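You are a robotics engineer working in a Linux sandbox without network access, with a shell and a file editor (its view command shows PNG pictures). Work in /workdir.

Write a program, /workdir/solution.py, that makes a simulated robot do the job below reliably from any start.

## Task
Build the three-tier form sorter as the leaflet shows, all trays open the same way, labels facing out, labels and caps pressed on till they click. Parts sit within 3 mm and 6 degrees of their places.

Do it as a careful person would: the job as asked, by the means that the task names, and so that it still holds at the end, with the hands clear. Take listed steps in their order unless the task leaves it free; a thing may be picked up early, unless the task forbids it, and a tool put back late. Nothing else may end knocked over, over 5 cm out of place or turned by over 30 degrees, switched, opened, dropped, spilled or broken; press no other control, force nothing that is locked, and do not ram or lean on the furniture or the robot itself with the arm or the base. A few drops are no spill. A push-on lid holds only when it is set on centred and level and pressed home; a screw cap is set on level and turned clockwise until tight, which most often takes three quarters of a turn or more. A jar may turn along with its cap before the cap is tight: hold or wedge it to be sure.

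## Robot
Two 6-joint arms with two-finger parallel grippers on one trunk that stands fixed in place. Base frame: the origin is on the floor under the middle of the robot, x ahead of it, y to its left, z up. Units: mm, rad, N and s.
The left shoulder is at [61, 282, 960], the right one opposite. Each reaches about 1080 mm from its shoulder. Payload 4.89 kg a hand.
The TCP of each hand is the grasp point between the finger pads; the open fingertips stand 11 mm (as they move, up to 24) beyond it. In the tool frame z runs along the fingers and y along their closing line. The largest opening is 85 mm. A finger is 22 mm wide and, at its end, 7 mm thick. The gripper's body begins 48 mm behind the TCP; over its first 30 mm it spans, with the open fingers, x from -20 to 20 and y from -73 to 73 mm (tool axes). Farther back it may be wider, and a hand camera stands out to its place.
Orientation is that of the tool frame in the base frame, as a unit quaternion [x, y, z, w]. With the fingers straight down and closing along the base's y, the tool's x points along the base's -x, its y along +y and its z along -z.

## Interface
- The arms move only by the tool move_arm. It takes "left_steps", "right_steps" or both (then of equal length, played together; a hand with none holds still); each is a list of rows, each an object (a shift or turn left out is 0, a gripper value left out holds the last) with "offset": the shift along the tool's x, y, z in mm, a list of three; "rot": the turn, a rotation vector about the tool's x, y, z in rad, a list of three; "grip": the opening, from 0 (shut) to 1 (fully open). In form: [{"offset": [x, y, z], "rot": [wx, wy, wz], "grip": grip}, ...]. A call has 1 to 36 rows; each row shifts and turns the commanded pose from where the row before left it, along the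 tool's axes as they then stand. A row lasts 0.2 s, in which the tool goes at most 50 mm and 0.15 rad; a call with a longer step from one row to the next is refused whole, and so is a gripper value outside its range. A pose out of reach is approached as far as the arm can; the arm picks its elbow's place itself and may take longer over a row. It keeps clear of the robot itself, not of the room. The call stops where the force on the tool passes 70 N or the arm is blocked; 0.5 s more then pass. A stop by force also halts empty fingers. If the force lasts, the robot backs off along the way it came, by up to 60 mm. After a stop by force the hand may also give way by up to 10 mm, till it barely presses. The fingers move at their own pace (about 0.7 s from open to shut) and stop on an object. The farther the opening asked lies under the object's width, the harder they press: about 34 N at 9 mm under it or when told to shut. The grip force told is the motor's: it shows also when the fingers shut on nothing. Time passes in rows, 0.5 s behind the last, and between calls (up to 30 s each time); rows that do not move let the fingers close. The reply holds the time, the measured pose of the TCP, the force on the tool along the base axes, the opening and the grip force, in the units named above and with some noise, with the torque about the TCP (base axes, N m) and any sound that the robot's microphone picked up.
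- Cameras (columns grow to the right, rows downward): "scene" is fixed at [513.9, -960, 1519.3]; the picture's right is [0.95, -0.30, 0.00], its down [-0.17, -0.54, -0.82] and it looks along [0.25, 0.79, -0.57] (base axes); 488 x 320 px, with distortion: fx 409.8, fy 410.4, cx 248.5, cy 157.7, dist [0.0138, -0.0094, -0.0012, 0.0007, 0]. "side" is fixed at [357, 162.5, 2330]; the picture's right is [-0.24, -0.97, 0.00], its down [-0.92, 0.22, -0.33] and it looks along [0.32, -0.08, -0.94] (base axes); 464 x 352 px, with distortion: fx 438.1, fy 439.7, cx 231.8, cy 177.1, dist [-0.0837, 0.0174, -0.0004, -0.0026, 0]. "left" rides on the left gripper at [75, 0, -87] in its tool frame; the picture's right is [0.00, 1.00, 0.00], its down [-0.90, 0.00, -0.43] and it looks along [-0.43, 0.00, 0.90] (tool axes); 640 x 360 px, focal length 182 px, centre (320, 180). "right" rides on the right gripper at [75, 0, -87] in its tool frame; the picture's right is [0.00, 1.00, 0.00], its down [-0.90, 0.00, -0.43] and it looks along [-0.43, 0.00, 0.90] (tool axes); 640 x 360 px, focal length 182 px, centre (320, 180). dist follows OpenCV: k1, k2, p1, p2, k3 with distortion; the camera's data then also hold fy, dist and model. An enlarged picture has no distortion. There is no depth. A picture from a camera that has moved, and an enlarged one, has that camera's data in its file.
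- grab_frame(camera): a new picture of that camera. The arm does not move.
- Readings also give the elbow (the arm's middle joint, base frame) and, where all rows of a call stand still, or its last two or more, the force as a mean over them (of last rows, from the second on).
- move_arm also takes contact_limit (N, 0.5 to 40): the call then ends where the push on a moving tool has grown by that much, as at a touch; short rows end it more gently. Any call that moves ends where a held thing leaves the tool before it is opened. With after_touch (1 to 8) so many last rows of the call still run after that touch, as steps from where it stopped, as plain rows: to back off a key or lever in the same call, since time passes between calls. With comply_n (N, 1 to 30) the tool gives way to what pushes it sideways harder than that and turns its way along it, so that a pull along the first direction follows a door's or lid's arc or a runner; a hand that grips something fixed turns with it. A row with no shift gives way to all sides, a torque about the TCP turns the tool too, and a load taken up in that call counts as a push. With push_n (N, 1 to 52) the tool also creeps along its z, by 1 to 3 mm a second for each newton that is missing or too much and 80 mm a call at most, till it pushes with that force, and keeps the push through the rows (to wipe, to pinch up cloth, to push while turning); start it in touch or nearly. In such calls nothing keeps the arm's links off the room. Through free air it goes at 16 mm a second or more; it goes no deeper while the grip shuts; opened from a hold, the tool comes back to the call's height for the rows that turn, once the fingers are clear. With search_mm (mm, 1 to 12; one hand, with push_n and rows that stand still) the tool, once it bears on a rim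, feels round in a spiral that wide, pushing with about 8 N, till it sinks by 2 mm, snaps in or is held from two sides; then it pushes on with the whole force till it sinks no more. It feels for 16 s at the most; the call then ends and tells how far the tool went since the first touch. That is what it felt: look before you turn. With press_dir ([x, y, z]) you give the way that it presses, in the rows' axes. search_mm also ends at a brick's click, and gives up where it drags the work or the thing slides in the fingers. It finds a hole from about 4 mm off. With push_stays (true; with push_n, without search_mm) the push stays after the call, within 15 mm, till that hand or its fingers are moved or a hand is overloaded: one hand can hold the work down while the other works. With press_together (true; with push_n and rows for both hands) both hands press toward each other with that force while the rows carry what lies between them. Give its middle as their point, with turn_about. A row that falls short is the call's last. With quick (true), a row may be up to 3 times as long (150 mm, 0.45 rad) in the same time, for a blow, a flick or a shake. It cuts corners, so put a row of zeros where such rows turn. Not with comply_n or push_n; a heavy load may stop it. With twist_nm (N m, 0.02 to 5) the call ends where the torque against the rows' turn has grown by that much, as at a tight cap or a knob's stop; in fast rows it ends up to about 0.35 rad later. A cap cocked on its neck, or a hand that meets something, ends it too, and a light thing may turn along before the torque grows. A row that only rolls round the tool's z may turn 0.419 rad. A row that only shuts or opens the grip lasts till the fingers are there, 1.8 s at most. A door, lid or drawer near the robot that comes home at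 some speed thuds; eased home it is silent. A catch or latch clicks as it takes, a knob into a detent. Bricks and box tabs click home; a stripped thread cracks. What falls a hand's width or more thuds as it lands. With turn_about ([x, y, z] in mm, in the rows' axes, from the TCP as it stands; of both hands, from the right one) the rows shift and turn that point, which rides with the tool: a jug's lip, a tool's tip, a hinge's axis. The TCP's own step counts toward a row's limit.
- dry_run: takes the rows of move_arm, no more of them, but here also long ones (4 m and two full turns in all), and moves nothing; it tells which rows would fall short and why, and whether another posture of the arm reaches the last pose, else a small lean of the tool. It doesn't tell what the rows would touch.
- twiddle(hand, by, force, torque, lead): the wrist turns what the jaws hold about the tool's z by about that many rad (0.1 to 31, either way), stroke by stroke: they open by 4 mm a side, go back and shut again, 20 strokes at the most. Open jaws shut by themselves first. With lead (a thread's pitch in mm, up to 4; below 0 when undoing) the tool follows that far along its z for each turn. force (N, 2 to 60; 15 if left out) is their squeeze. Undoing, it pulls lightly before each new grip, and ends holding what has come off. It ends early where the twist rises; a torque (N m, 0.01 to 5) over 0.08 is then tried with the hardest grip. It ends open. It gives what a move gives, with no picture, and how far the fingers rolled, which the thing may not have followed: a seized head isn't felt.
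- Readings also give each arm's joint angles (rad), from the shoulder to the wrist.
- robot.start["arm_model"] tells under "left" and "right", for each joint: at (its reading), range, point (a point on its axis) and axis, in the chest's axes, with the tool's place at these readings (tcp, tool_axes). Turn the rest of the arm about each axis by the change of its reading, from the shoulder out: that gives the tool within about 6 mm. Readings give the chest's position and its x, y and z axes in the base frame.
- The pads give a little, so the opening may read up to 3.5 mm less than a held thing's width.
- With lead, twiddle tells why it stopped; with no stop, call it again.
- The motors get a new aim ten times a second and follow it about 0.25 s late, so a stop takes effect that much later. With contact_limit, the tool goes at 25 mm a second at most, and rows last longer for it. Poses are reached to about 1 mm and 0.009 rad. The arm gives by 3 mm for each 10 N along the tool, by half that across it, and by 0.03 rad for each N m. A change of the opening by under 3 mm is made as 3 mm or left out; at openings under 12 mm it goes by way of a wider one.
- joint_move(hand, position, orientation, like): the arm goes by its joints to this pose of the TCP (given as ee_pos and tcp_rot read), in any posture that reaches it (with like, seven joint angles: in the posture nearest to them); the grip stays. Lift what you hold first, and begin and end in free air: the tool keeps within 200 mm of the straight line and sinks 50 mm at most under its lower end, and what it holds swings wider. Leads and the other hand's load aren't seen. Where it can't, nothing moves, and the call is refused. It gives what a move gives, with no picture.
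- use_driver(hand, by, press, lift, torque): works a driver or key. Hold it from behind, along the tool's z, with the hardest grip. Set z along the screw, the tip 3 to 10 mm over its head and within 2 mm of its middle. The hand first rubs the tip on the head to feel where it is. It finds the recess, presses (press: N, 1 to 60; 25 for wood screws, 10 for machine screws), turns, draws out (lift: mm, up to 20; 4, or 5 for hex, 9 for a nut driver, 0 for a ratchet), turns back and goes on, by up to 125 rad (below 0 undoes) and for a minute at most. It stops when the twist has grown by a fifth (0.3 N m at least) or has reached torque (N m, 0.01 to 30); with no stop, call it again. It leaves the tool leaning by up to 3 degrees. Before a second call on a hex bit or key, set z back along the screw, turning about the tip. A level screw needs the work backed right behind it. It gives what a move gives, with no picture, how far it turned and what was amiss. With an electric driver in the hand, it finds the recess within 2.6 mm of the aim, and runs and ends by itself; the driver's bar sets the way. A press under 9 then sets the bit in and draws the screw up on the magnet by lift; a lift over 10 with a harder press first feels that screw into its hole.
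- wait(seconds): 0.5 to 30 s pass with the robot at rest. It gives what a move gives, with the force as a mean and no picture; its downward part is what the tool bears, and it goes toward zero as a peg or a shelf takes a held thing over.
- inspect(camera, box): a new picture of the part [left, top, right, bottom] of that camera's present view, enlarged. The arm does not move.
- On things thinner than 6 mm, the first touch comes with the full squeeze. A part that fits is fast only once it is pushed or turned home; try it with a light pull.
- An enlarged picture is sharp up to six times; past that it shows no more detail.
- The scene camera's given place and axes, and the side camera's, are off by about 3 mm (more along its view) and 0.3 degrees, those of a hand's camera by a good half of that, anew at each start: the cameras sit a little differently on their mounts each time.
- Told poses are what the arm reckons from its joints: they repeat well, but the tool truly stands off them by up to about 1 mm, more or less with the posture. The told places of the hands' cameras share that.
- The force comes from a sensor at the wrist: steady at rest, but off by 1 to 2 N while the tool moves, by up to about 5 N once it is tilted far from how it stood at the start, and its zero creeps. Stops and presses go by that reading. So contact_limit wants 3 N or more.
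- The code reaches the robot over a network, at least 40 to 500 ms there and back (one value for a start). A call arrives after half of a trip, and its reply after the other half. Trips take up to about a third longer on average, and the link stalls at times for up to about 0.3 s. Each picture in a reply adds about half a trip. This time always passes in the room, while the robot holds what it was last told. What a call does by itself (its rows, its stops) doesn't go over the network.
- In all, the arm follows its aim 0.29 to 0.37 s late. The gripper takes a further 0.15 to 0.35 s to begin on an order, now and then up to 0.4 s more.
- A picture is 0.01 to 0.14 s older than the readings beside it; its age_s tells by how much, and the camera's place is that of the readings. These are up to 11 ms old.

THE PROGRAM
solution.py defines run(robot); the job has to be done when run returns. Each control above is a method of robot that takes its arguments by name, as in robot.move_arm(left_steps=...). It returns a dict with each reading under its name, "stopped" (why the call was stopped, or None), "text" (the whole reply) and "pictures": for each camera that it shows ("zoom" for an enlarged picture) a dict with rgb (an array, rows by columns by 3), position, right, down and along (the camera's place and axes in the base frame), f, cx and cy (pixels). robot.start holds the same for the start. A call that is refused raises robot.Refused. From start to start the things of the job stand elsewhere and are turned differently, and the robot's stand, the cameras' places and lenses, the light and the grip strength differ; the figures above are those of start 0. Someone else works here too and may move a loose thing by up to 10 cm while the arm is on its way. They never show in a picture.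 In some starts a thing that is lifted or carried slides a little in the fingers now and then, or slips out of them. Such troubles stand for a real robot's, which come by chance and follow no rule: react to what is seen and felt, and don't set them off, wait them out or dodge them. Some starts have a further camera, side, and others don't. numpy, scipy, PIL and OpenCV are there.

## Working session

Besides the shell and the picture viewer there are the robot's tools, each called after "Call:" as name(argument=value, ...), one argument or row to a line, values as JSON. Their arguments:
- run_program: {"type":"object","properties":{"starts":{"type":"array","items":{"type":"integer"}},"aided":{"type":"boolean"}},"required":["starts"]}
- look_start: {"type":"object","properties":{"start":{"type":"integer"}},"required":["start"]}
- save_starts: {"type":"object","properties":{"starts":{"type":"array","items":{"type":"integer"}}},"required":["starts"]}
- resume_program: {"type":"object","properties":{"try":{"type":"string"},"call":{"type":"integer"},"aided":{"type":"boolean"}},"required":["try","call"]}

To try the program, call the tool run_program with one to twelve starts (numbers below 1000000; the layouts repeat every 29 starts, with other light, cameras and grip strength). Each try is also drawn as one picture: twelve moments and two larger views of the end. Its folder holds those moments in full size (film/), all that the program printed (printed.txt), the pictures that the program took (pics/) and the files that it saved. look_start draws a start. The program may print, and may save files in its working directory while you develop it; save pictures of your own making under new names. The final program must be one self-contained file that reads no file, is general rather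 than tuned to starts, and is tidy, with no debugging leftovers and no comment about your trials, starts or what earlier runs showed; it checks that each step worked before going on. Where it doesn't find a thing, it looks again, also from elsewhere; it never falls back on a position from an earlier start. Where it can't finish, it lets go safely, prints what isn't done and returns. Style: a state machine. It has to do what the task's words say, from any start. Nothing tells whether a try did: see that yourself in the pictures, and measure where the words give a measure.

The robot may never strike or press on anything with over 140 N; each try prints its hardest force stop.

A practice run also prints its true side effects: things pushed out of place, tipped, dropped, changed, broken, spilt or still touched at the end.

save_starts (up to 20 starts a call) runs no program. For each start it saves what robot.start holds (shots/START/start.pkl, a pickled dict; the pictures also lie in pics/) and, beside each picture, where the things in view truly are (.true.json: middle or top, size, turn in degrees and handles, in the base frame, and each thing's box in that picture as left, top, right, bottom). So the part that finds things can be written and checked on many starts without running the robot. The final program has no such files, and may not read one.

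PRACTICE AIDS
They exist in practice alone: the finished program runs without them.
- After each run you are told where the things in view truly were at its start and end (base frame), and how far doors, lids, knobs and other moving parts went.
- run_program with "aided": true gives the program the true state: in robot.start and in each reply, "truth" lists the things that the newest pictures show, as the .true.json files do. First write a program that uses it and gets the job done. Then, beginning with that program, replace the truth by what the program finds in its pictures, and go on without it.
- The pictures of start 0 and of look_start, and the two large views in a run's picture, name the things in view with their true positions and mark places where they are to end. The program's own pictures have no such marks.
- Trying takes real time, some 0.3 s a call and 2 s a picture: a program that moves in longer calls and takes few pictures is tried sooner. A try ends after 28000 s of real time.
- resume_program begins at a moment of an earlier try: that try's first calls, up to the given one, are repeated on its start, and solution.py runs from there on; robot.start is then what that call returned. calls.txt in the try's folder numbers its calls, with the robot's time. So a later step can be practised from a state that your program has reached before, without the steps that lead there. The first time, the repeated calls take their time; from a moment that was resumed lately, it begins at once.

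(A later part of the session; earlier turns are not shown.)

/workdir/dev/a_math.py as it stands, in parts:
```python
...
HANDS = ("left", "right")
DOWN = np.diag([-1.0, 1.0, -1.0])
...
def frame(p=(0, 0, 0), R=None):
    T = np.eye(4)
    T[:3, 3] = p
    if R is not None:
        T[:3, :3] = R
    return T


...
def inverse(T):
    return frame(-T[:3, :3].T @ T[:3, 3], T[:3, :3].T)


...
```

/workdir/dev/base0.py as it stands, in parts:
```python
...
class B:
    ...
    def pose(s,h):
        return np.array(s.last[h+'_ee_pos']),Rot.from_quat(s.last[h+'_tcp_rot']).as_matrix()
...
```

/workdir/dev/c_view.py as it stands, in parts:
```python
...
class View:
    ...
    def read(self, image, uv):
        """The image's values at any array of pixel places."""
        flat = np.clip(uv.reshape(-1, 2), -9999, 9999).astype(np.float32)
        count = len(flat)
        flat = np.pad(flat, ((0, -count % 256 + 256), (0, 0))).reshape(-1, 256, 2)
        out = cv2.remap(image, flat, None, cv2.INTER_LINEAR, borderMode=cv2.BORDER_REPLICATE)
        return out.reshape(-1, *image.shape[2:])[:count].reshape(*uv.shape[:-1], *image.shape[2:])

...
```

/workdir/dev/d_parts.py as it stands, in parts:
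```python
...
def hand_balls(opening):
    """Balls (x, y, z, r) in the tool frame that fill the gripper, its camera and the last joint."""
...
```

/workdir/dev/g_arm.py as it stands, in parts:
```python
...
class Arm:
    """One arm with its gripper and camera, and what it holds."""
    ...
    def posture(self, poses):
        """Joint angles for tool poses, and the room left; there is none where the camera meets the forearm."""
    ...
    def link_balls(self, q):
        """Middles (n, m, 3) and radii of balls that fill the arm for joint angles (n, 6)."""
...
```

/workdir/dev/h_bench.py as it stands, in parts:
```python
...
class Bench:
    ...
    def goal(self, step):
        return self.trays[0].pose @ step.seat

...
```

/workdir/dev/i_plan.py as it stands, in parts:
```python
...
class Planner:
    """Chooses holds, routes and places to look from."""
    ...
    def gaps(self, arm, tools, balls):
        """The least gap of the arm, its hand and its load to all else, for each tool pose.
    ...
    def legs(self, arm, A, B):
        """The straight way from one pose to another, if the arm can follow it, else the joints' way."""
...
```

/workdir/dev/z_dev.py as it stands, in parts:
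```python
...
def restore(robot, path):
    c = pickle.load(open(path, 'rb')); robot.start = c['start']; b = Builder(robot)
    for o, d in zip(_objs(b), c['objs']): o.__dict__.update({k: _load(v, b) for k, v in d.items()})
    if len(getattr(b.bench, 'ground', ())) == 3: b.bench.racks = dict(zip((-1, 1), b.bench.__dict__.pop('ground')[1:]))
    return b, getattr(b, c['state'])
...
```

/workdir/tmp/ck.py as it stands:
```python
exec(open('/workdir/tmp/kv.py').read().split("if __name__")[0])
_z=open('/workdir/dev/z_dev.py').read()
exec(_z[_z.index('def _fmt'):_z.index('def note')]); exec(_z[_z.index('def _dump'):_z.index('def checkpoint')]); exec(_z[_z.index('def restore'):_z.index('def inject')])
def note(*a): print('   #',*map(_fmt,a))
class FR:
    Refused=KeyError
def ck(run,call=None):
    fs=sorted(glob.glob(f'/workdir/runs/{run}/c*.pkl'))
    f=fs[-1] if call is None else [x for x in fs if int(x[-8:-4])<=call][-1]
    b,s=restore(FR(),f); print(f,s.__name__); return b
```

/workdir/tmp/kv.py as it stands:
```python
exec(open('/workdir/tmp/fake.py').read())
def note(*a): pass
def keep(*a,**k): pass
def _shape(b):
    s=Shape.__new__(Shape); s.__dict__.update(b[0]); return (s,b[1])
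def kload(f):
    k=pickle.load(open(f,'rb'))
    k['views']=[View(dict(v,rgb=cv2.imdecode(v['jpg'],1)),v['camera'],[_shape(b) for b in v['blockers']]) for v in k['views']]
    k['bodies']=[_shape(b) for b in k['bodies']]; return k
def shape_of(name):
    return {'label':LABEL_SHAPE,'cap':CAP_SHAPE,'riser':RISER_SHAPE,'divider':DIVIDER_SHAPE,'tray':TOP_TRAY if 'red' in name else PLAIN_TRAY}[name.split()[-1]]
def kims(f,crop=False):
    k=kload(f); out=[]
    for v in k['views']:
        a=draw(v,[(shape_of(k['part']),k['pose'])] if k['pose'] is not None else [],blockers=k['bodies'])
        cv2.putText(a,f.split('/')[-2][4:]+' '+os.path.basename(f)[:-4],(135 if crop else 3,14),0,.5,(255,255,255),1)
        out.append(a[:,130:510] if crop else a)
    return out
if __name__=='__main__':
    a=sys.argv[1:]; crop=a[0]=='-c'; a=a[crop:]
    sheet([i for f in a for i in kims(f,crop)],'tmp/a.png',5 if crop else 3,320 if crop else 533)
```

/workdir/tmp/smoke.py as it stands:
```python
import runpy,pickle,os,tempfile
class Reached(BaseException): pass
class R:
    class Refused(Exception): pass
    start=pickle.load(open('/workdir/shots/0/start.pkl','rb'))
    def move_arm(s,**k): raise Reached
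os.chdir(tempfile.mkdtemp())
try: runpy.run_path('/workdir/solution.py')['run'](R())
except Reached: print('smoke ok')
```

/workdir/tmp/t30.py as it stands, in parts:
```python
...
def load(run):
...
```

```bash
cd /workdir; awk 'NR>=706 && NR<=790 {printf "%s:%s%s ", $1, int($2), substr($4,1,1)}' runs/035_start88/calls.txt; echo; ls runs/035_start88/pics/*.png | wc -l; ls runs/035_start88/pics/*.png | tail -72 | xargs -n1 basename | tr '\n' ' ' | sed 's/.png//g'
```

```text
706:1511i 707:1514m 708:1515i 709:1520m 710:1520i 711:1525m 712:1525i 713:1526g 714:1529m 715:1529i 716:1530g 717:1532m 718:1533i 719:1539m 720:1540i 721:1542m 722:1542i 723:1558m 724:1558i 725:1560m 726:1562m 727:1564m 728:1566m 729:1568m 730:1571m 731:1575m 732:1576g 733:1581m 734:1583m 735:1585m 736:1588m 737:1590m 738:1593m 739:1596m 740:1597m 741:1599m 742:1603m 743:1608m 744:1608g 745:1609g 746:1613m 747:1618m 748:1619i 749:1619g 750:1623m 751:1623i 752:1624g 753:1626m 754:1627i 755:1631m 756:1631i 757:1634m 758:1634i 759:1638m 760:1639i 761:1643m 762:1643i 763:1653m 764:1656m 765:1656i 766:1658m 767:1660m 768:1661m 769:1663m 770:1671m 771:1674m 772:1676m 773:1678m 774:1680m 775:1680i 776:1684m 777:1684i 778:1687m 779:1687i 780:1703m 781:1703i 782:1705m 783:1707m 784:1708m 785:1710m 786:1714m 787:1714i 788:1717m 789:1719m 790:1721m 
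296
725_zoom 726_left 728_zoom 730_zoom 732_zoom 734_zoom 736_zoom 738_zoom 740_zoom 741_left 743_zoom 744_left 746_zoom 748_zoom 750_zoom 752_zoom 754_zoom 756_zoom 758_zoom 760_zoom 762_zoom 765_zoom 767_zoom 769_zoom 771_zoom 772_left 774_zoom 775_left 777_zoom 779_zoom 781_zoom 783_zoom 791_right 804_left 805_right 808_zoom 809_left 811_zoom 812_left 814_zoom 816_zoom 818_zoom 820_zoom 822_zoom 825_zoom 836_zoom 838_zoom 840_zoom 842_zoom 848_zoom 854_zoom 856_zoom 858_zoom 860_zoom 866_zoom 868_left 869_zoom 874_zoom 885_left 886_right 887_zoom 888_zoom 889_zoom 890_zoom 893_zoom 894_zoom 895_zoom 897_zoom 898_zoom 899_zoom 901_zoom 902_zoom 
```

```bash
cd /workdir; python3 - <<'E'
import cv2,numpy as np
d='runs/035_start88/pics/'
ims=[cv2.resize(cv2.imread(d+n+'.png'),(480,270)) for n in ('777_zoom','779_zoom','781_zoom','783_zoom','791_right','804_left')]
cv2.imwrite('tmp/a.png',np.vstack([np.hstack(ims[:3]),np.hstack(ims[3:])]))
import json
for n in ('781_zoom','783_zoom'): print({k:v for k,v in json.load(open(d+n+'.json')).items() if k in('position','along')})
E
```

```text
{'position': [886.9, 567.7, 902.6], 'along': [0.9157, 0.0935, -0.3909]}
{'position': [975.7, 556.0, 924.2], 'along': [0.0828, 0.5062, -0.8585]}
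```

View /workdir/tmp/a.png

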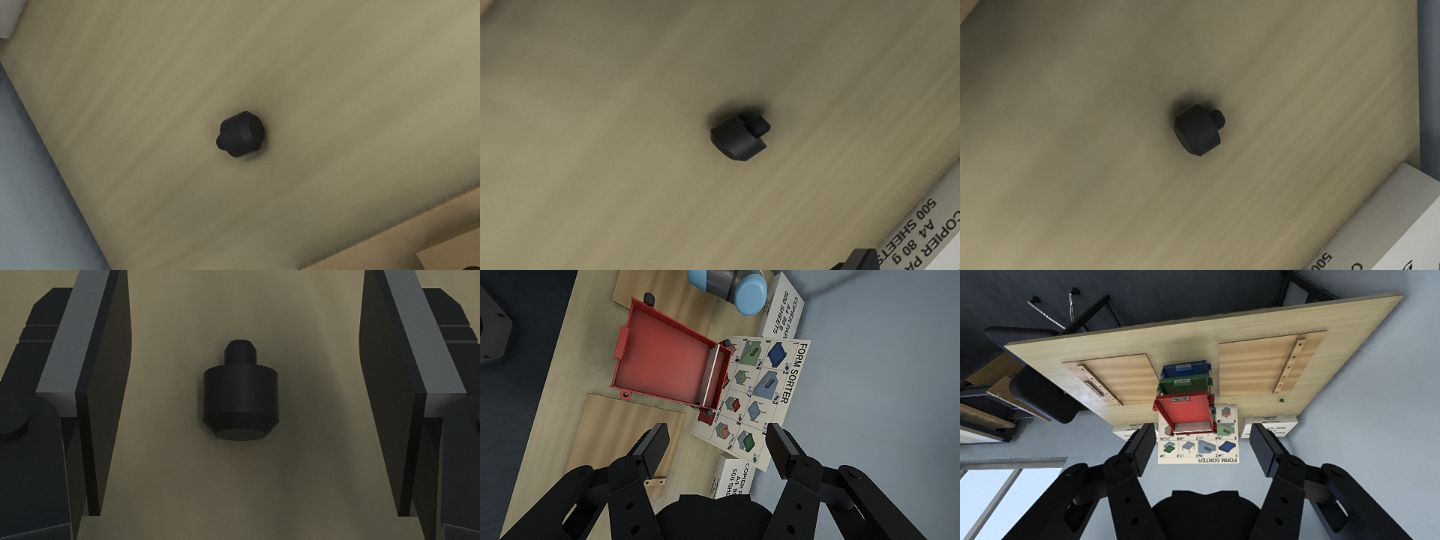

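```bash
cd /workdir; cat > tmp/t55.py <<'E'
exec(open('tmp/ck.py').read())
def note(*a): pass
import time
class Stop(Exception): pass
cases=[]
for d in sorted(glob.glob('runs/029_*')+glob.glob('runs/03[0-9]_*')):
    if not os.path.exists(d+'/log.txt'): continue
    L=open(d+'/log.txt').read().splitlines(); prev=-99
    for i,l in enumerate(L):
        if 'no free way' in l:
            c=int(l.split()[0]); st=[x for x in L[:i] if ' == ' in x][-1].split()
            if c-prev>25: cases.append((d,c,st[2],int(st[0])))
            prev=c
def travel(s,legs,opening=None):
    s.pose=legs[-1][-1]
    if opening is not None: s.opening=opening
    if s.load is not None: s.load.pose=s.pose@inverse(s.hold)
Arm.travel=travel
def pic(*a,**k): raise Stop
Arm.picture=pic; Arm._run=pic
R=Planner.route; out=[]
def route(s,arm,goal,opening=None):
    t=time.time()
    try: return R(s,arm,goal,opening)
    except Setback:
        balls=arm.hand_balls()
        if opening is not None: balls=np.vstack([balls,hand_balls(round(opening))])
        print('   FAIL',arm.hand,arm.pose[:3,3].round(),goal[:3,3].round(),'open',round(arm.opening),opening,'ends',s.gaps(arm,np.array([arm.pose,goal]),balls).round(),'room',arm.posture(np.array([arm.pose,goal]))[1].round(2),'%.0fs'%(time.time()-t)); raise
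Planner.route=route
for d,c,st,c0 in cases:
    b,s=restore(FR(),f'{d}/c{c0:04d}.pkl'); print(d[5:],c,st,b.part.name)
    if st=='drag' and b.part is b.bench.divider: continue
    try: getattr(b,st)()
    except (Stop,Setback,TypeError) as e: pass
E
timeout 560 python3 tmp/t55.py
```

```text
031_start66 581 search cap
031_start69 490 fetch divider
   FAIL left [ 420.  300. 1071.] [ 742. -302.  838.] open 85 28.0 ends [30. 26.] room [0.7  0.21] 1s
031_start74 523 drag riser
   FAIL right [ 420. -300. 1070.] [ 772. -179.  807.] open 85 0 ends [ 30. -11.] room [0.7  0.56] 1s
033_start77 576 fetch cap
   FAIL right [ 420. -300. 1070.] [680. -23. 822.] open 34 42.0 ends [ 30. -10.] room [0.7  0.26] 1s
033_start85 199 carry green label
   FAIL right [732. 306. 816.] [704.  -4. 903.] open 58 None ends [29. 28.] room [0.28 0.23] 0s
```

```bash
cd /workdir; grep -n "def find_backdrop" -A26 dev/f_find.py; cat > tmp/t56.py <<'E'
exec(open('tmp/t55.py').read().split('for d,c,st,c0 in cases:')[0])
for P in ((420,300,1070),(350,330,1100),(360,380,1080),(320,340,1130)):
    PARKING=P; print(P)
    for d,c,st,c0 in cases[1:2]+cases[4:]:
        b,s=restore(FR(),f'{d}/c{c0:04d}.pkl')
        try: getattr(b,st)()
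        except (Stop,Setback,TypeError) as e: print('  ',d,type(e).__name__)
    o=b.arms[0]; q,room=o.posture(frame(P,DOWN)[None]); L,r=o.link_balls(q); print('   room',room,q.round(2),'max y',(L[0,:,1]+r).max(),'min x',(L[0,:,0]-r).min())
import pickle
S=[pickle.load(open(f,'rb')) for f in sorted(glob.glob('shots/*/start.pkl'))]
for h in HANDS:
    A=np.array([s[h+'_ee_pos'] for s in S]); print(h,len(A),A.min(0),A.max(0))
E
timeout 560 python3 tmp/t56.py
```

```text
55:def find_backdrop(views, table, depth):
56-    """The wall, the leaflet that leans behind this depth, and the boxes behind it, as bodies."""
57-    foot = paper_edge(views, table, (depth, depth + 150), np.ptp(LEAFLET[:, 1]))
58-    leaflet = fit(Shape(paths=[LEAFLET], pitch=8), foot @ frame(R=turn(Y * LEAFLET_LEAN)), views,
59-                  (5, 22, 0, 0, 0, 0.02), axes=foot[:3, :3]).pose
60-    behind = (inverse(table) @ foot)[0, 3] + 60
61-    boxes = (inverse(table) @ paper_edge(views, table, (behind, behind + 160), 300))[0, 3]
62-    return [(Shape([[(-900, 900), (0, 100), (-700, 1500)]], pitch=5000), table),
63-            (Shape([np.column_stack([LEAFLET[0] - 4, LEAFLET[2] + (150, 4, 8)])], pitch=1000), leaflet),
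64-            (Shape([[(boxes - 12, 800), (-1200, 0), (0, 260)]], pitch=5000), table)]
65-
66-
67-def back_wall_merit(pose, views, bodies):
68-    """How well the views show a tray's high wall at the back of this pose and its low lip in front."""
69-    def edged(view, x, z):
70-        rim = Shape(paths=[[(x, side * 20, z), (x, side * 66, z)] for side in (-1, 1)])
71-        strength = edge_table(rim, pose, [view], bodies, pose[:3, 3], 3.0, 4)[1].max(1)
72-        return np.mean(strength ** 2 / (strength ** 2 + EDGE ** 2)) if len(strength) > 15 else np.nan
73-
74-    return np.nansum([sign * (edged(view, sign * 115.5, TRAY_HEIGHT) - edged(view, sign * 115.5, LIP_HEIGHT))
75-                      for view in views for sign in (-1, 1)])
76-
77-
78-def tray_facing(part, pose, views, bodies):
79-    """The tray's pose with the high wall at the back, or None if its ends aren't told apart."""
80-    best, facing = 0.3 * min(len(views), 2), None
81-    for guess in pose, pose @ flat_frame(0, 0, 0, np.pi):
(420, 300, 1070)
   FAIL left [ 420.  300. 1071.] [ 742. -302.  838.] open 85 28.0 ends [30. 26.] room [0.7  0.21] 1s
   runs/031_start69 Setback
   FAIL right [732. 306. 816.] [704.  -4. 903.] open 58 None ends [29. 28.] room [0.28 0.23] 0s
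   runs/033_start85 Setback
   room [0.7] [[-0.04 -0.32  2.02  1.7   1.57 -0.04]] max y 494.9047476037609 min x -143.9073826387762
(350, 330, 1100)
   runs/031_start69 Stop
   runs/033_start85 Stop
   room [0.7] [[-0.16 -0.54  2.07  1.53  1.57 -0.16]] max y 509.75914637247905 min x -228.05823861462656
(360, 380, 1080)
   runs/031_start69 Stop
   runs/033_start85 Stop
   room [0.7] [[-0.33 -0.55  2.12  1.57  1.57 -0.33]] max y 537.5155117600567 min x -222.28375149329767
(320, 340, 1130)
   runs/031_start69 Stop
   runs/033_start85 Stop
   room [0.7] [[-0.22 -0.63  2.02  1.4   1.57 -0.22]] max y 512.239472809109 min x -255.7413166474006
left 29 [298.8 143.3 980.7] [ 715.   544.9 1070.5]
right 29 [ 378.3 -630.8  981.6] [ 716.1  -81.7 1088.9]
```

```bash
cd /workdir && ls && ls old dev tmp | head -150 && wc -l solution.py old/final_035.py && cat mk.sh && cat mkfinal.py
```

```text
dev
mk.sh
mkfinal.py
old
pics
runs
shots
solution.py
start0
tmp
dev:
a_math.py
b_shape.py
base0.py
c_view.py
d_parts.py
e1.py
e10.py
e2.py
e3.py
e4.py
e5.py
e6.py
e7.py
e8.py
e9.py
e_kinds.py
f_find.py
g_arm.py
h_bench.py
i_plan.py
j_eyes.py
k_work.py
x_rig.py
z_dev.py

old:
dev020
dev_2252
final_035.py

tmp:
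a.png
a0.png
a1.png
b.png
ba.pkl
ba.py
c.py
ck.py
ed1.py
end.py
faces0.pkl
faces1.pkl
fake.py
fing.py
hit.pkl
hs.py
k.py
kv.py
lg.sh
lib.py
m1.py
meas.py
mont.py
mount.pkl
names.py
o.txt
o0.txt
o1.txt
ortho.py
p1.py
p2.py
p3.py
p4.py
reach.py
sh.py
sheet.py
side_0.png
side_12.png
side_18.png
side_24.png
side_6.png
smoke.py
sub.py
t.py
t1.py
t10.py
t11.py
t12.py
t13.py
t14.py
t15.py
t16.py
t17.py
t18.py
t19.py
t2.py
t20.py
t21.py
t22.py
t23.py
t24.py
t25.py
t25_0.pkl
t25_1.pkl
t26.py
t27.py
t28.py
t29.py
t3.py
t30.py
t31.py
t32.pkl
t32.py
t33.py
t34.py
t35.py
t36.py
t37.py
t38.py
t39.py
t4.py
t40.py
t41.py
t42.py
t43.py
t44.py
t45.py
t46.py
t47.py
t48.py
t49.py
t5.py
t50.py
t51.py
t52.py
t53.py
t54.py
t55.py
t56.py
t6.py
t7.py
t8.py
t9.py
tr.py
tri.py
x1.py
x2.py
x3.py
x4.py
x5.py
  2804 solution.py
  2681 old/final_035.py
  5485 total
#!/bin/bash
# mk.sh [checkpoint|-] [experiment file]
cd /workdir; cat dev/[a-w]_*.py dev/z_dev.py > solution.py
R="None"; [ -n "$1" ] && [ "$1" != "-" ] && R="'/workdir/$1'"
echo "RESUME = $R" >> solution.py
[ -n "$2" ] && cat $2 >> solution.py
python3 tmp/names.py solution.py; python3 -c "import ast;ast.parse(open('solution.py').read())" && wc -l solution.py
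[ "$R" = None ] && python3 tmp/smoke.py
import glob,re,ast,subprocess
s=''.join(open(f).read() for f in sorted(glob.glob('/workdir/dev/[a-w]_*.py')))
s=re.sub(r'(?m)^ *(note|keep|checkpoint)\(.*\)\n','',s)
def one(a,b):
    global s
    assert s.count(a)==1,(a,s.count(a)); s=s.replace(a,b)
one('        D = inverse(arm.pose) @ found.pose @ arm.grasp\n','')
one('stopped = arm.push(force, 5)','arm.push(force, 5)')
one('    def run(self, state):\n','    def run(self):\n        state = self.survey\n')
s+='\n\ndef run(robot):\n    Builder(robot).run()\n'
ast.parse(s)
assert not re.search(r'\b(note|keep|checkpoint)\(|truth|pickle|open\(',s)
open('/workdir/solution.py','w').write(s)
print(len(s.splitlines()),'lines, longest',max(map(len,s.splitlines())))
print(subprocess.run('python3 tmp/names.py solution.py x',shell=True,capture_output=True,text=True,cwd='/workdir').stdout)
# unused locals
for fn in ast.walk(ast.parse(s)):
    if isinstance(fn,ast.FunctionDef):
        st={n.id for n in ast.walk(fn) if isinstance(n,ast.Name) and isinstance(n.ctx,ast.Store)}|{a.arg for a in fn.args.args}
        ld={n.id for n in ast.walk(fn) if isinstance(n,ast.Name) and isinstance(n.ctx,ast.Load)}
        u=st-ld-{'_'}
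        if u: print('unused in',fn.name,u)
```

```bash
cd /workdir && cp old/final_035.py solution.py && cp -r dev old/dev_035 && wc -l dev/*.py && cat tmp/sub.py && sed -n 1,420p dev/k_work.py
```

```text
   177 dev/a_math.py
   115 dev/b_shape.py
    41 dev/base0.py
   245 dev/c_view.py
   102 dev/d_parts.py
    28 dev/e1.py
     4 dev/e10.py
    25 dev/e2.py
     6 dev/e3.py
    28 dev/e4.py
    36 dev/e5.py
    29 dev/e6.py
    34 dev/e7.py
    21 dev/e8.py
     3 dev/e9.py
   101 dev/e_kinds.py
   465 dev/f_find.py
   178 dev/g_arm.py
   141 dev/h_bench.py
   360 dev/i_plan.py
   406 dev/j_eyes.py
   419 dev/k_work.py
    71 dev/x_rig.py
    94 dev/z_dev.py
  3129 total
def sub(f,*pairs):
    s=open(f).read()
    for a,b in zip(pairs[::2],pairs[1::2]):
        assert s.count(a)==1,(f,a,s.count(a))
        s=s.replace(a,b)
    open(f,'w').write(s)


# ------------------------------------------------------- the state machine

HOVER = 45.0
MOST_SETBACKS, MOST_MOVES, MOST_LOOKS, MOST_SEARCHES, MOST_DRAGS, MOST_UNDONE = 12, 14, 30, 3, 6, 8
NUDGES = [(0, 0, 0), (0, 0, 0), (1.3, 0, 0), (-1.3, 0, 0), (0, 1.5, 0), (0, -1.5, 0)]
CLICK_FORCES, SEATING_FORCES = (18, 30, 42, 52, 52), (15,)


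class Builder:
    """Works through the leaflet. Each state is a method that returns the next state."""

    def __init__(self, robot):
        self.setbacks = Setback, robot.Refused, ValueError, cv2.error
        self.bench = Bench()
        self.arms = [Arm(robot, hand) for hand in HANDS]
        self.planner = Planner(self.bench, self.arms)
        self.eyes = Eyes(self.bench, self.arms, self.planner)
        self.todo, self.done, self.undone = list(self.bench.steps), [], 0
        self.count = collections.Counter()
        self.part = self.move = self.origin = self.place = None
        self.felt_home = False

    def run(self, state):
        while state is not None:
            checkpoint(self, state)
            try:
                state = state()
            except self.setbacks as setback:
                print(f"Setback: {setback}")
                note("SETBACK", setback, "" if isinstance(setback, Setback) else __import__("traceback").format_exc())
                self.count["setbacks"] += 1
                state = self.recover if self.count["setbacks"] <= MOST_SETBACKS else self.give_up

    def survey(self):
        self.eyes.survey(self.count["setbacks"])
        self.bench.trays[0].seat = np.eye(4)
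        self.count.clear()
        return self.choose

    def choose(self):
        """Picks the part for the next step, a stray one first, and what is to be done with it."""
        if not self.count["audits"] and (not self.todo or self.todo[0].choices[0] in self.bench.trays):
            return self.audit
        if not self.todo:
            return self.finish
        if self.count["moves"] > MOST_MOVES or self.count["looks"] > MOST_LOOKS:
            return self.give_up
        bench, step = self.bench, self.todo[0]
        goal = bench.goal(step)
        loose = sorted((part for part in step.choices if part.seat is None), key=lambda part: not part.stray)
        known = [part for part in loose if part.pose is not None]
        for part in loose:
            part.homes["seat"] = goal
            if part.pose is None and (not known or (part.stray and not self.count["searches"])):
                self.part = part
                return self.search if self.count["searches"] < MOST_SEARCHES else self.give_up
        aside = goal[:3, 3] + 4 * (goal[1, 3] - bench.trays[0].pose[1, 3]) * Y
        for self.part in sorted(known, key=lambda part: (not part.stray, np.linalg.norm(part.pose[:3, 3] - aside))):
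            state = self.next_for(self.part, goal)
            if state is not None:
                return state
        for part in known:
            part.sure = False
        raise Setback(f"no way is found to take the {step.name}")

    def audit(self):
        """Before a tier is covered or the job ends: takes up again each step whose part has left its seat."""
        bench = self.bench
        self.eyes.review(0)
        for step, part in self.done[::-1]:
            if step.support is bench.top_tray() and not self.eyes.still_seated(part):
                print(f"Undone: {step.name}")
                self.done = [each for each in self.done if each[1] is not part]
                self.todo.insert(0, step)
                self.undone += 1
                part.seat, part.last_seen = None, part.pose[:3, 3]
                part.lose()
        self.count["audits"] += 1
        return self.choose if self.undone <= MOST_UNDONE else self.give_up

    def next_for(self, part, goal):
        """The state that brings this part nearer to its goal, or None."""
        planner = self.planner
        if not part.sure:
            return self.examine
        if not part.doubtful and self.in_seat(part, goal):
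            self.felt_home = False
            return self.press
        move = None if part.doubtful else planner.plan(part, goal) or planner.plan(part, goal, 4.0)
        if move is None or move.risk > 4:
            for other in self.bench.things():
                if not other.sure and gap_between(other.pose, part.pose)[0] < 50 + other.shape.size:
                    self.part = other
                    return self.examine
            if move is None or not part.laid_out:
                rough = planner.fishing(part)
                if move is None or (rough is not None and rough.risk < move.risk - 2.5):
                    move = rough
        cornered = move is None or (move.risk > 7.5 and self.count["moves"] > 2)
        if cornered and self.count["drags"] < MOST_DRAGS:
            plate = part is self.bench.divider
            if (plate or (part in self.bench.risers and self.count["drags"] % 2)) and planner.shoving(part):
                return self.shove
            if not plate and planner.dragging(part):
                return self.drag
        if move is None:
            return None
        note("move", self.todo[0].name, move.arm.hand, move.risk, move.width, move.final, move.pick, move.place)
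        self.move, self.count["tries"] = move, 0
        self.count["moves"] += 1
        return self.fetch

    def in_seat(self, part, goal):
        """Whether the part is in its seat, or on its way down into it."""
        offsets = part.offsets(goal)
        return (np.abs(offsets[:, :2]).max() < 4.5
                and -4.5 < offsets[:, 2].min() and offsets[:, 2].max() < max(part.kind.entry - 2, 7))

    def search(self):
        self.eyes.search(self.part, self.count["searches"])
        if not self.part.sure:
            self.part.stray = self.part in self.bench.trays
            self.count["searches"] += 1
        return self.choose

    def examine(self):
        self.count["looks"] += 1
        self.eyes.examine(self.part)
        return self.choose

    def drag(self):
        """Bears on a part that no hold can reach, and draws it a little way out of its corner."""
        arm, tool, way = self.planner.dragging(self.part)
        self.count["drags"] += 1
        note("drag", arm.hand, tool, way)
        if self.touch(arm, tool, 7):
            arm.push(5, 10, 24 * way)
        self.part.sure = False
        arm.rise(HOVER)
        return self.choose

    def shove(self):
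        """Pushes a long part that no hold can reach out of its gap by its end."""
        arm, tool, way = self.planner.shoving(self.part)
        self.count["drags"] += 1
        note("shove", arm.hand, tool, way)
        self.touch(arm, tool, 0)
        arm.feel(shifted(arm.pose, 80 * way), 7)
        pushed = max((arm.pose - tool)[:3, 3] @ way - SHOVE_GAP, 0)
        self.part.pose, self.part.sure = shifted(self.part.pose, pushed * way), False
        arm.rise(HOVER)
        return self.choose

    def fetch(self):
        """Looks at the part once more from right over it, grips it and lifts it."""
        part, move, arm = self.part, self.move, self.move.arm
        rough = move.place is None
        spare = self.planner.spare(move.pick, move.width, self.bench.obstacles(part), 24)
        opening = min(move.width + max(spare, move.spare), 85)
        part.last_seen = part.pose[:3, 3]
        self.planner.misses.append(move.pick)
        self.eyes.park(self.planner.other(arm))
        self.eyes.bring(arm, raised(move.pick, HOVER), opening)
        views = [self.eyes.close_view(arm, part)]
        spin = 0.0 if part.shape.round and abs(part.pose[2, 2]) > 0.99 else min(3 / part.shape.size, 0.1)
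        found = self.eyes.refit(part, views, (3, 3, 0.4, 0.005, 0.005, spin), 0.45)
        if found is None and not (part.doubtful and self.eyes.painted(part, part.pose, views) > 0.7):
            part.sure = False
            raise Setback(f"the {part.name} is not where it was")
        found = part.pose if found is None else found
        pick, part.pose = found @ inverse(part.pose) @ move.pick, found
        self.origin = pick @ inverse(move.hold)
        arm.go(raised(pick, 22))
        met = arm.feel(pick, 8) and gap_between(arm.pose, pick)[0] > 1.5
        miss = inverse(pick) @ arm.pose
        if not met:
            arm.grip(0)
        note("gripped", met, miss[:3, 3], rotvec(miss[:3, :3]), arm.opening, arm.force)
        if met or arm.opening < 1.5 or abs(arm.opening + 0.5 - move.width) > (7 if rough else 2.4):
            part.sure = False
            arm.grip(opening)
            arm.go(raised(pick, HOVER))
            raise Setback(f"the {part.name} was not gripped as meant")
        arm.take(part, move.hold @ frame(miss[:3, 3] * (1, 0, 1), turn(Y * rotvec(miss[:3, :3]))))
        self.planner.misses.pop()
        part.stray, part.clicked = True, False
        arm.rise(HOVER)
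        if rough:
            return self.hand_over if part is self.bench.divider else self.lay_out
        return self.carry

    def hand_over(self):
        """Passes the part to the other hand, which takes it as its seat needs."""
        part, giver = self.part, self.move.arm
        pose, move = self.planner.meeting(giver, self.bench.goal(self.todo[0]))
        taker = move.arm
        self.eyes.bring(giver, pose)
        self.eyes.bring(taker, move.pick @ frame(-90 * Z), move.width + move.spare)
        self.eyes.in_hand(giver, [self.eyes.close_view(giver, part)])
        pick = part.pose @ move.hold
        taker.go(pick @ frame(-30 * Z))
        met = taker.feel(pick, 6)
        if not met:
            taker.grip(0)
        note("taken", met, taker.opening, taker.force, giver.force)
        if met or abs(taker.opening - move.width) > 2:
            taker.grip(move.width + move.spare)
            taker.go(pick @ frame(-90 * Z))
            raise Setback(f"the {part.name} was not taken over")
        taker.take(part, move.hold)
        giver.load, self.move = None, move
        giver.grip(giver.opening + 12)
        giver.go(giver.pose @ frame(-90 * Z))
        return self.carry

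    def carry(self):
        """Brings the part high over its place and looks how it sits in the fingers."""
        part, move, arm = self.part, self.move, self.move.arm
        self.eyes.park(self.planner.other(arm))
        self.place = self.planner.placing(arm, [self.bench.goal(self.todo[0]) if move.final else move.place])
        if self.place is None:
            return self.lay_out
        self.eyes.bring(arm, shifted(self.place, Z * min(part.kind.entry + 40, HEADROOM)) @ arm.hold)
        self.eyes.in_hand(arm, [self.eyes.close_view(arm, part, 22)])
        if self.planner.gaps(arm, (self.place @ arm.hold)[None], hand_balls(round(arm.opening)))[0] < -2.5:
            return self.lay_out
        return self.line_up if move.final else self.set_down

    def line_up(self):
        """Finds the seat with the camera that sees the part. A tray hides it, so it is held aside."""
        part, arm, support = self.part, self.move.arm, self.todo[0].support
        tray = part in self.bench.trays
        aside = unit((part.pose - arm.pose)[:3, 3] @ part.pose[:3, 1] * part.pose[:3, 1]) * 70 + 24 * Z
        over = shifted(self.place, Z * (part.kind.entry + 12)) @ arm.hold
        arm.go(arm.reachable([shifted(over, aside - back * X) for back in range(0, 61, 10)]) if tray else over)
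        found = self.eyes.line_up(arm, support, self.count["tries"] > 0)
        self.place = found @ inverse(support.pose) @ self.place
        self.bench.move_tower(found)
        for height in (36, 14) if tray else ():
            arm.go(shifted(self.place, Z * (part.kind.entry + height)) @ arm.hold)
        return self.insert

    def insert(self):
        """Lowers the part into its seat and lets go. Where it bears on the rim, it is lifted again."""
        part, arm, entry = self.part, self.move.arm, self.part.kind.entry
        nudge = self.place[:3, :3] @ NUDGES[self.count["tries"] % len(NUDGES)]
        tool = shifted(self.place, nudge) @ arm.hold

        def height():
            return arm.pose[2, 3] - tool[2, 3]

        arm.clicked = False
        touched = arm.feel(shifted(tool, Z * (entry + 3)), 6)
        note("over", arm.pose[:3, 3] - tool[:3, 3], rotvec(arm.pose[:3, :3] @ tool[:3, :3].T), arm.force)
        touched = touched or arm.feel(shifted(tool, -8 * Z), 5)
        note("down", touched, arm.pose[:3, 3] - tool[:3, 3], rotvec(arm.pose[:3, :3] @ tool[:3, :3].T), arm.force)
        if touched and part.shape.round and entry - 4.5 < height() < entry + 2:
            arm.push(10, 3, search_mm=3)
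            note("searched", arm.pose[:3, 3] - tool[:3, 3], arm.force)
        if not arm.clicked and not (touched and height() < entry - 2.5):
            arm.rise(entry + 25 - height())
            raise Setback(f"the {part.name} does not go in")
        part.clicked, self.felt_home = arm.clicked, abs(height()) < 2.5
        self.let_go(arm)
        part.pose = self.place
        return self.check

    def lay_out(self):
        """Takes the load to where it can be let go: into the open, or a large or tall part back to its rack."""
        part, arm = self.part, self.move.arm
        self.place = None
        if part.shape.size > 50:
            self.place = self.planner.placing(arm, [part.homes.get("rack", self.origin)])
        elif part in self.bench.risers and abs(self.origin[2, 2]) > 0.95:
            self.place = self.planner.placing(arm, [self.origin])
        for like in (self.origin, part.pose):
            if self.place is None:
                self.place = self.planner.laying(arm, like)
        if self.place is None:
            raise Setback(f"no room is found for the {part.name}")
        self.planner.misses.append(self.move.pick)
        self.move = self.move._replace(place=None, final=False)
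        self.eyes.bring(arm, shifted(self.place, Z * HOVER) @ arm.hold)
        return self.set_down

    def set_down(self):
        """Lowers the part till it bears, and lets go."""
        part, arm = self.part, self.move.arm
        tool, rough = self.place @ arm.hold, self.move.place is None
        touched = not rough and arm.feel(shifted(tool, 4 * Z), 6)
        touched = touched or arm.feel(shifted(tool, -12 * Z), 4)
        note("laid", touched, arm.pose[:3, 3] - tool[:3, 3], rotvec(arm.pose[:3, :3] @ tool[:3, :3].T), arm.force)
        exact = not rough and gap_between(arm.pose, tool)[0] < 3
        self.let_go(arm)
        part.laid_out, part.last_seen = True, part.pose[:3, 3]
        if exact:
            part.pose = self.place
        part.sure = exact and not part.shape.round
        return self.choose

    def let_go(self, arm):
        part, arm.load = arm.load, None
        arm.grip(arm.opening + self.planner.spare(arm.pose, arm.opening, self.bench.obstacles(part), 16))
        arm.go(raised(arm.pose, HOVER))

    def check(self):
        """Looks whether the part sits in its seat."""
        part, goal = self.part, self.bench.goal(self.todo[0])
        arm = min(self.arms, key=lambda each: gap_between(each.pose, goal)[0])
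        found = self.eyes.refit(part, [self.eyes.close_view(arm, part)], (1.5, 1.5, 2.5, 0.03, 0.03, 0.02))
        part.pose = part.pose if found is None else found
        if not part.clicked and (found is None or not self.in_seat(part, goal)):
            part.sure = False
            raise Setback(f"the {part.name} is not seen in its seat")
        if part in self.bench.labels + self.bench.caps:
            return self.tick if part.clicked else self.press
        return self.tick if self.felt_home and part.offsets(goal)[:, 2].max() < 4.5 else self.press

    def touch(self, arm, tool, deeper):
        """Lowers the shut fingertips to a pose and a little deeper; tells whether they met something."""
        self.eyes.park(self.planner.other(arm))
        self.eyes.bring(arm, shifted(tool, 30 * Z), 0)
        arm.grip(0)
        arm.clicked = False
        return arm.feel(shifted(tool, -deeper * Z), 4)

    def press(self):
        """Presses the part home with the shut fingertips: a label or a cap ever harder, till it clicks."""
        part, goal = self.part, self.bench.goal(self.todo[0])
        clicks = part in self.bench.labels + self.bench.caps
        self.count["moves"] += 1
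        if self.count["moves"] > MOST_MOVES + 3:
            return self.give_up
        corners = [(x, y, 0) for x, y in HOLES] if part in self.bench.trays else [(0, 0, 0)]
        corner = max(corners, key=lambda each: apply(part.pose, each)[2])
        top = apply(goal, corner) + Z * part.shape.most[2]
        found = self.planner.pressing(top, self.bench.obstacles(part))
        if found is None:
            raise Setback(f"no way is found to press the {part.name}")
        arm, tool = found
        touched = self.touch(arm, tool, 5)
        note("touch", arm.hand, touched, arm.pose[:3, 3] - tool[:3, 3], arm.force)
        for force in CLICK_FORCES if clicks else SEATING_FORCES:
            if touched and not arm.clicked and not part.clicked:
                stopped = arm.push(force, 5)
                note("pushed", force, arm.pose[:3, 3] - tool[:3, 3], arm.force, arm.clicked, stopped)
        self.felt_home = touched and arm.pose[2, 3] - tool[2, 3] < 2.5
        arm.go(shifted(tool, HOVER * Z))
        part.clicked |= arm.clicked
        if not clicks:
            part.pose = goal
            return self.check
        if not part.clicked:
            part.sure = False
            raise Setback(f"the {part.name} does not click")
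        return self.tick

    def tick(self):
        step = self.todo.pop(0)
        self.part.pose, self.part.seat = self.bench.goal(step), step.seat
        self.done.append((step, self.part))
        self.count.clear()
        self.eyes.duds = []
        print(f"Done: {step.name}")
        return self.choose

    def recover(self):
        """Takes stock after a setback and goes on from how things stand."""
        if self.bench.trays[0].seat is None:
            return self.survey
        for arm in self.arms:
            if arm.load is not None:
                arm.grip(0)
                if arm.opening < 1.5:
                    part, arm.load = arm.load, None
                    print(f"The {part.name} has slipped out of the {arm.hand} hand")
                    part.last_seen, part.laid_out, self.count["searches"] = part.pose[:3, 3], False, 0
                    part.lose()
                    arm.rise(80)
            if np.linalg.norm(arm.force) > 12:
                arm.rise(30)
        self.count["tries"] += 1
        self.count["audits"] = 0
        if self.move is None or self.move.arm.load is None:
            part = self.part
            small = part is not None and part.pose is not None and part.seat is None and part.shape.size < 50
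            if small and self.count["setbacks"] == MOST_SETBACKS // 2:
                self.eyes.doubt(part)
            self.eyes.review(self.count["setbacks"] - 1)
            return self.choose
        if self.count["tries"] == 2:
            self.eyes.review(self.count["setbacks"] - 1)
        if self.move.place is None:
            return self.hand_over if self.part is self.bench.divider and self.count["tries"] < 3 else self.lay_out
        return self.carry if self.count["tries"] < len(NUDGES) else self.lay_out

    def finish(self):
        for arm in self.arms:
            self.eyes.park(arm)
        print("The sorter is built.")

    def give_up(self):
        """Puts down what is held, takes the hands away and tells what is left to do."""
        regardless = contextlib.suppress(*self.setbacks)
        for arm in self.arms:
            with regardless:
                if arm.load is not None:
                    self.lay_out()
                    self.set_down()
            with regardless:
                if arm.load is not None:
                    arm.feel(shifted(arm.pose, (TABLE_HEIGHT - arm.pose[2, 3]) * Z), 4)
                    self.let_go(arm)
        for arm in self.arms:
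            with regardless:
                self.eyes.park(arm)
        print("Not done:", ", ".join(step.name for step in self.todo) or "the hands are not clear")
```

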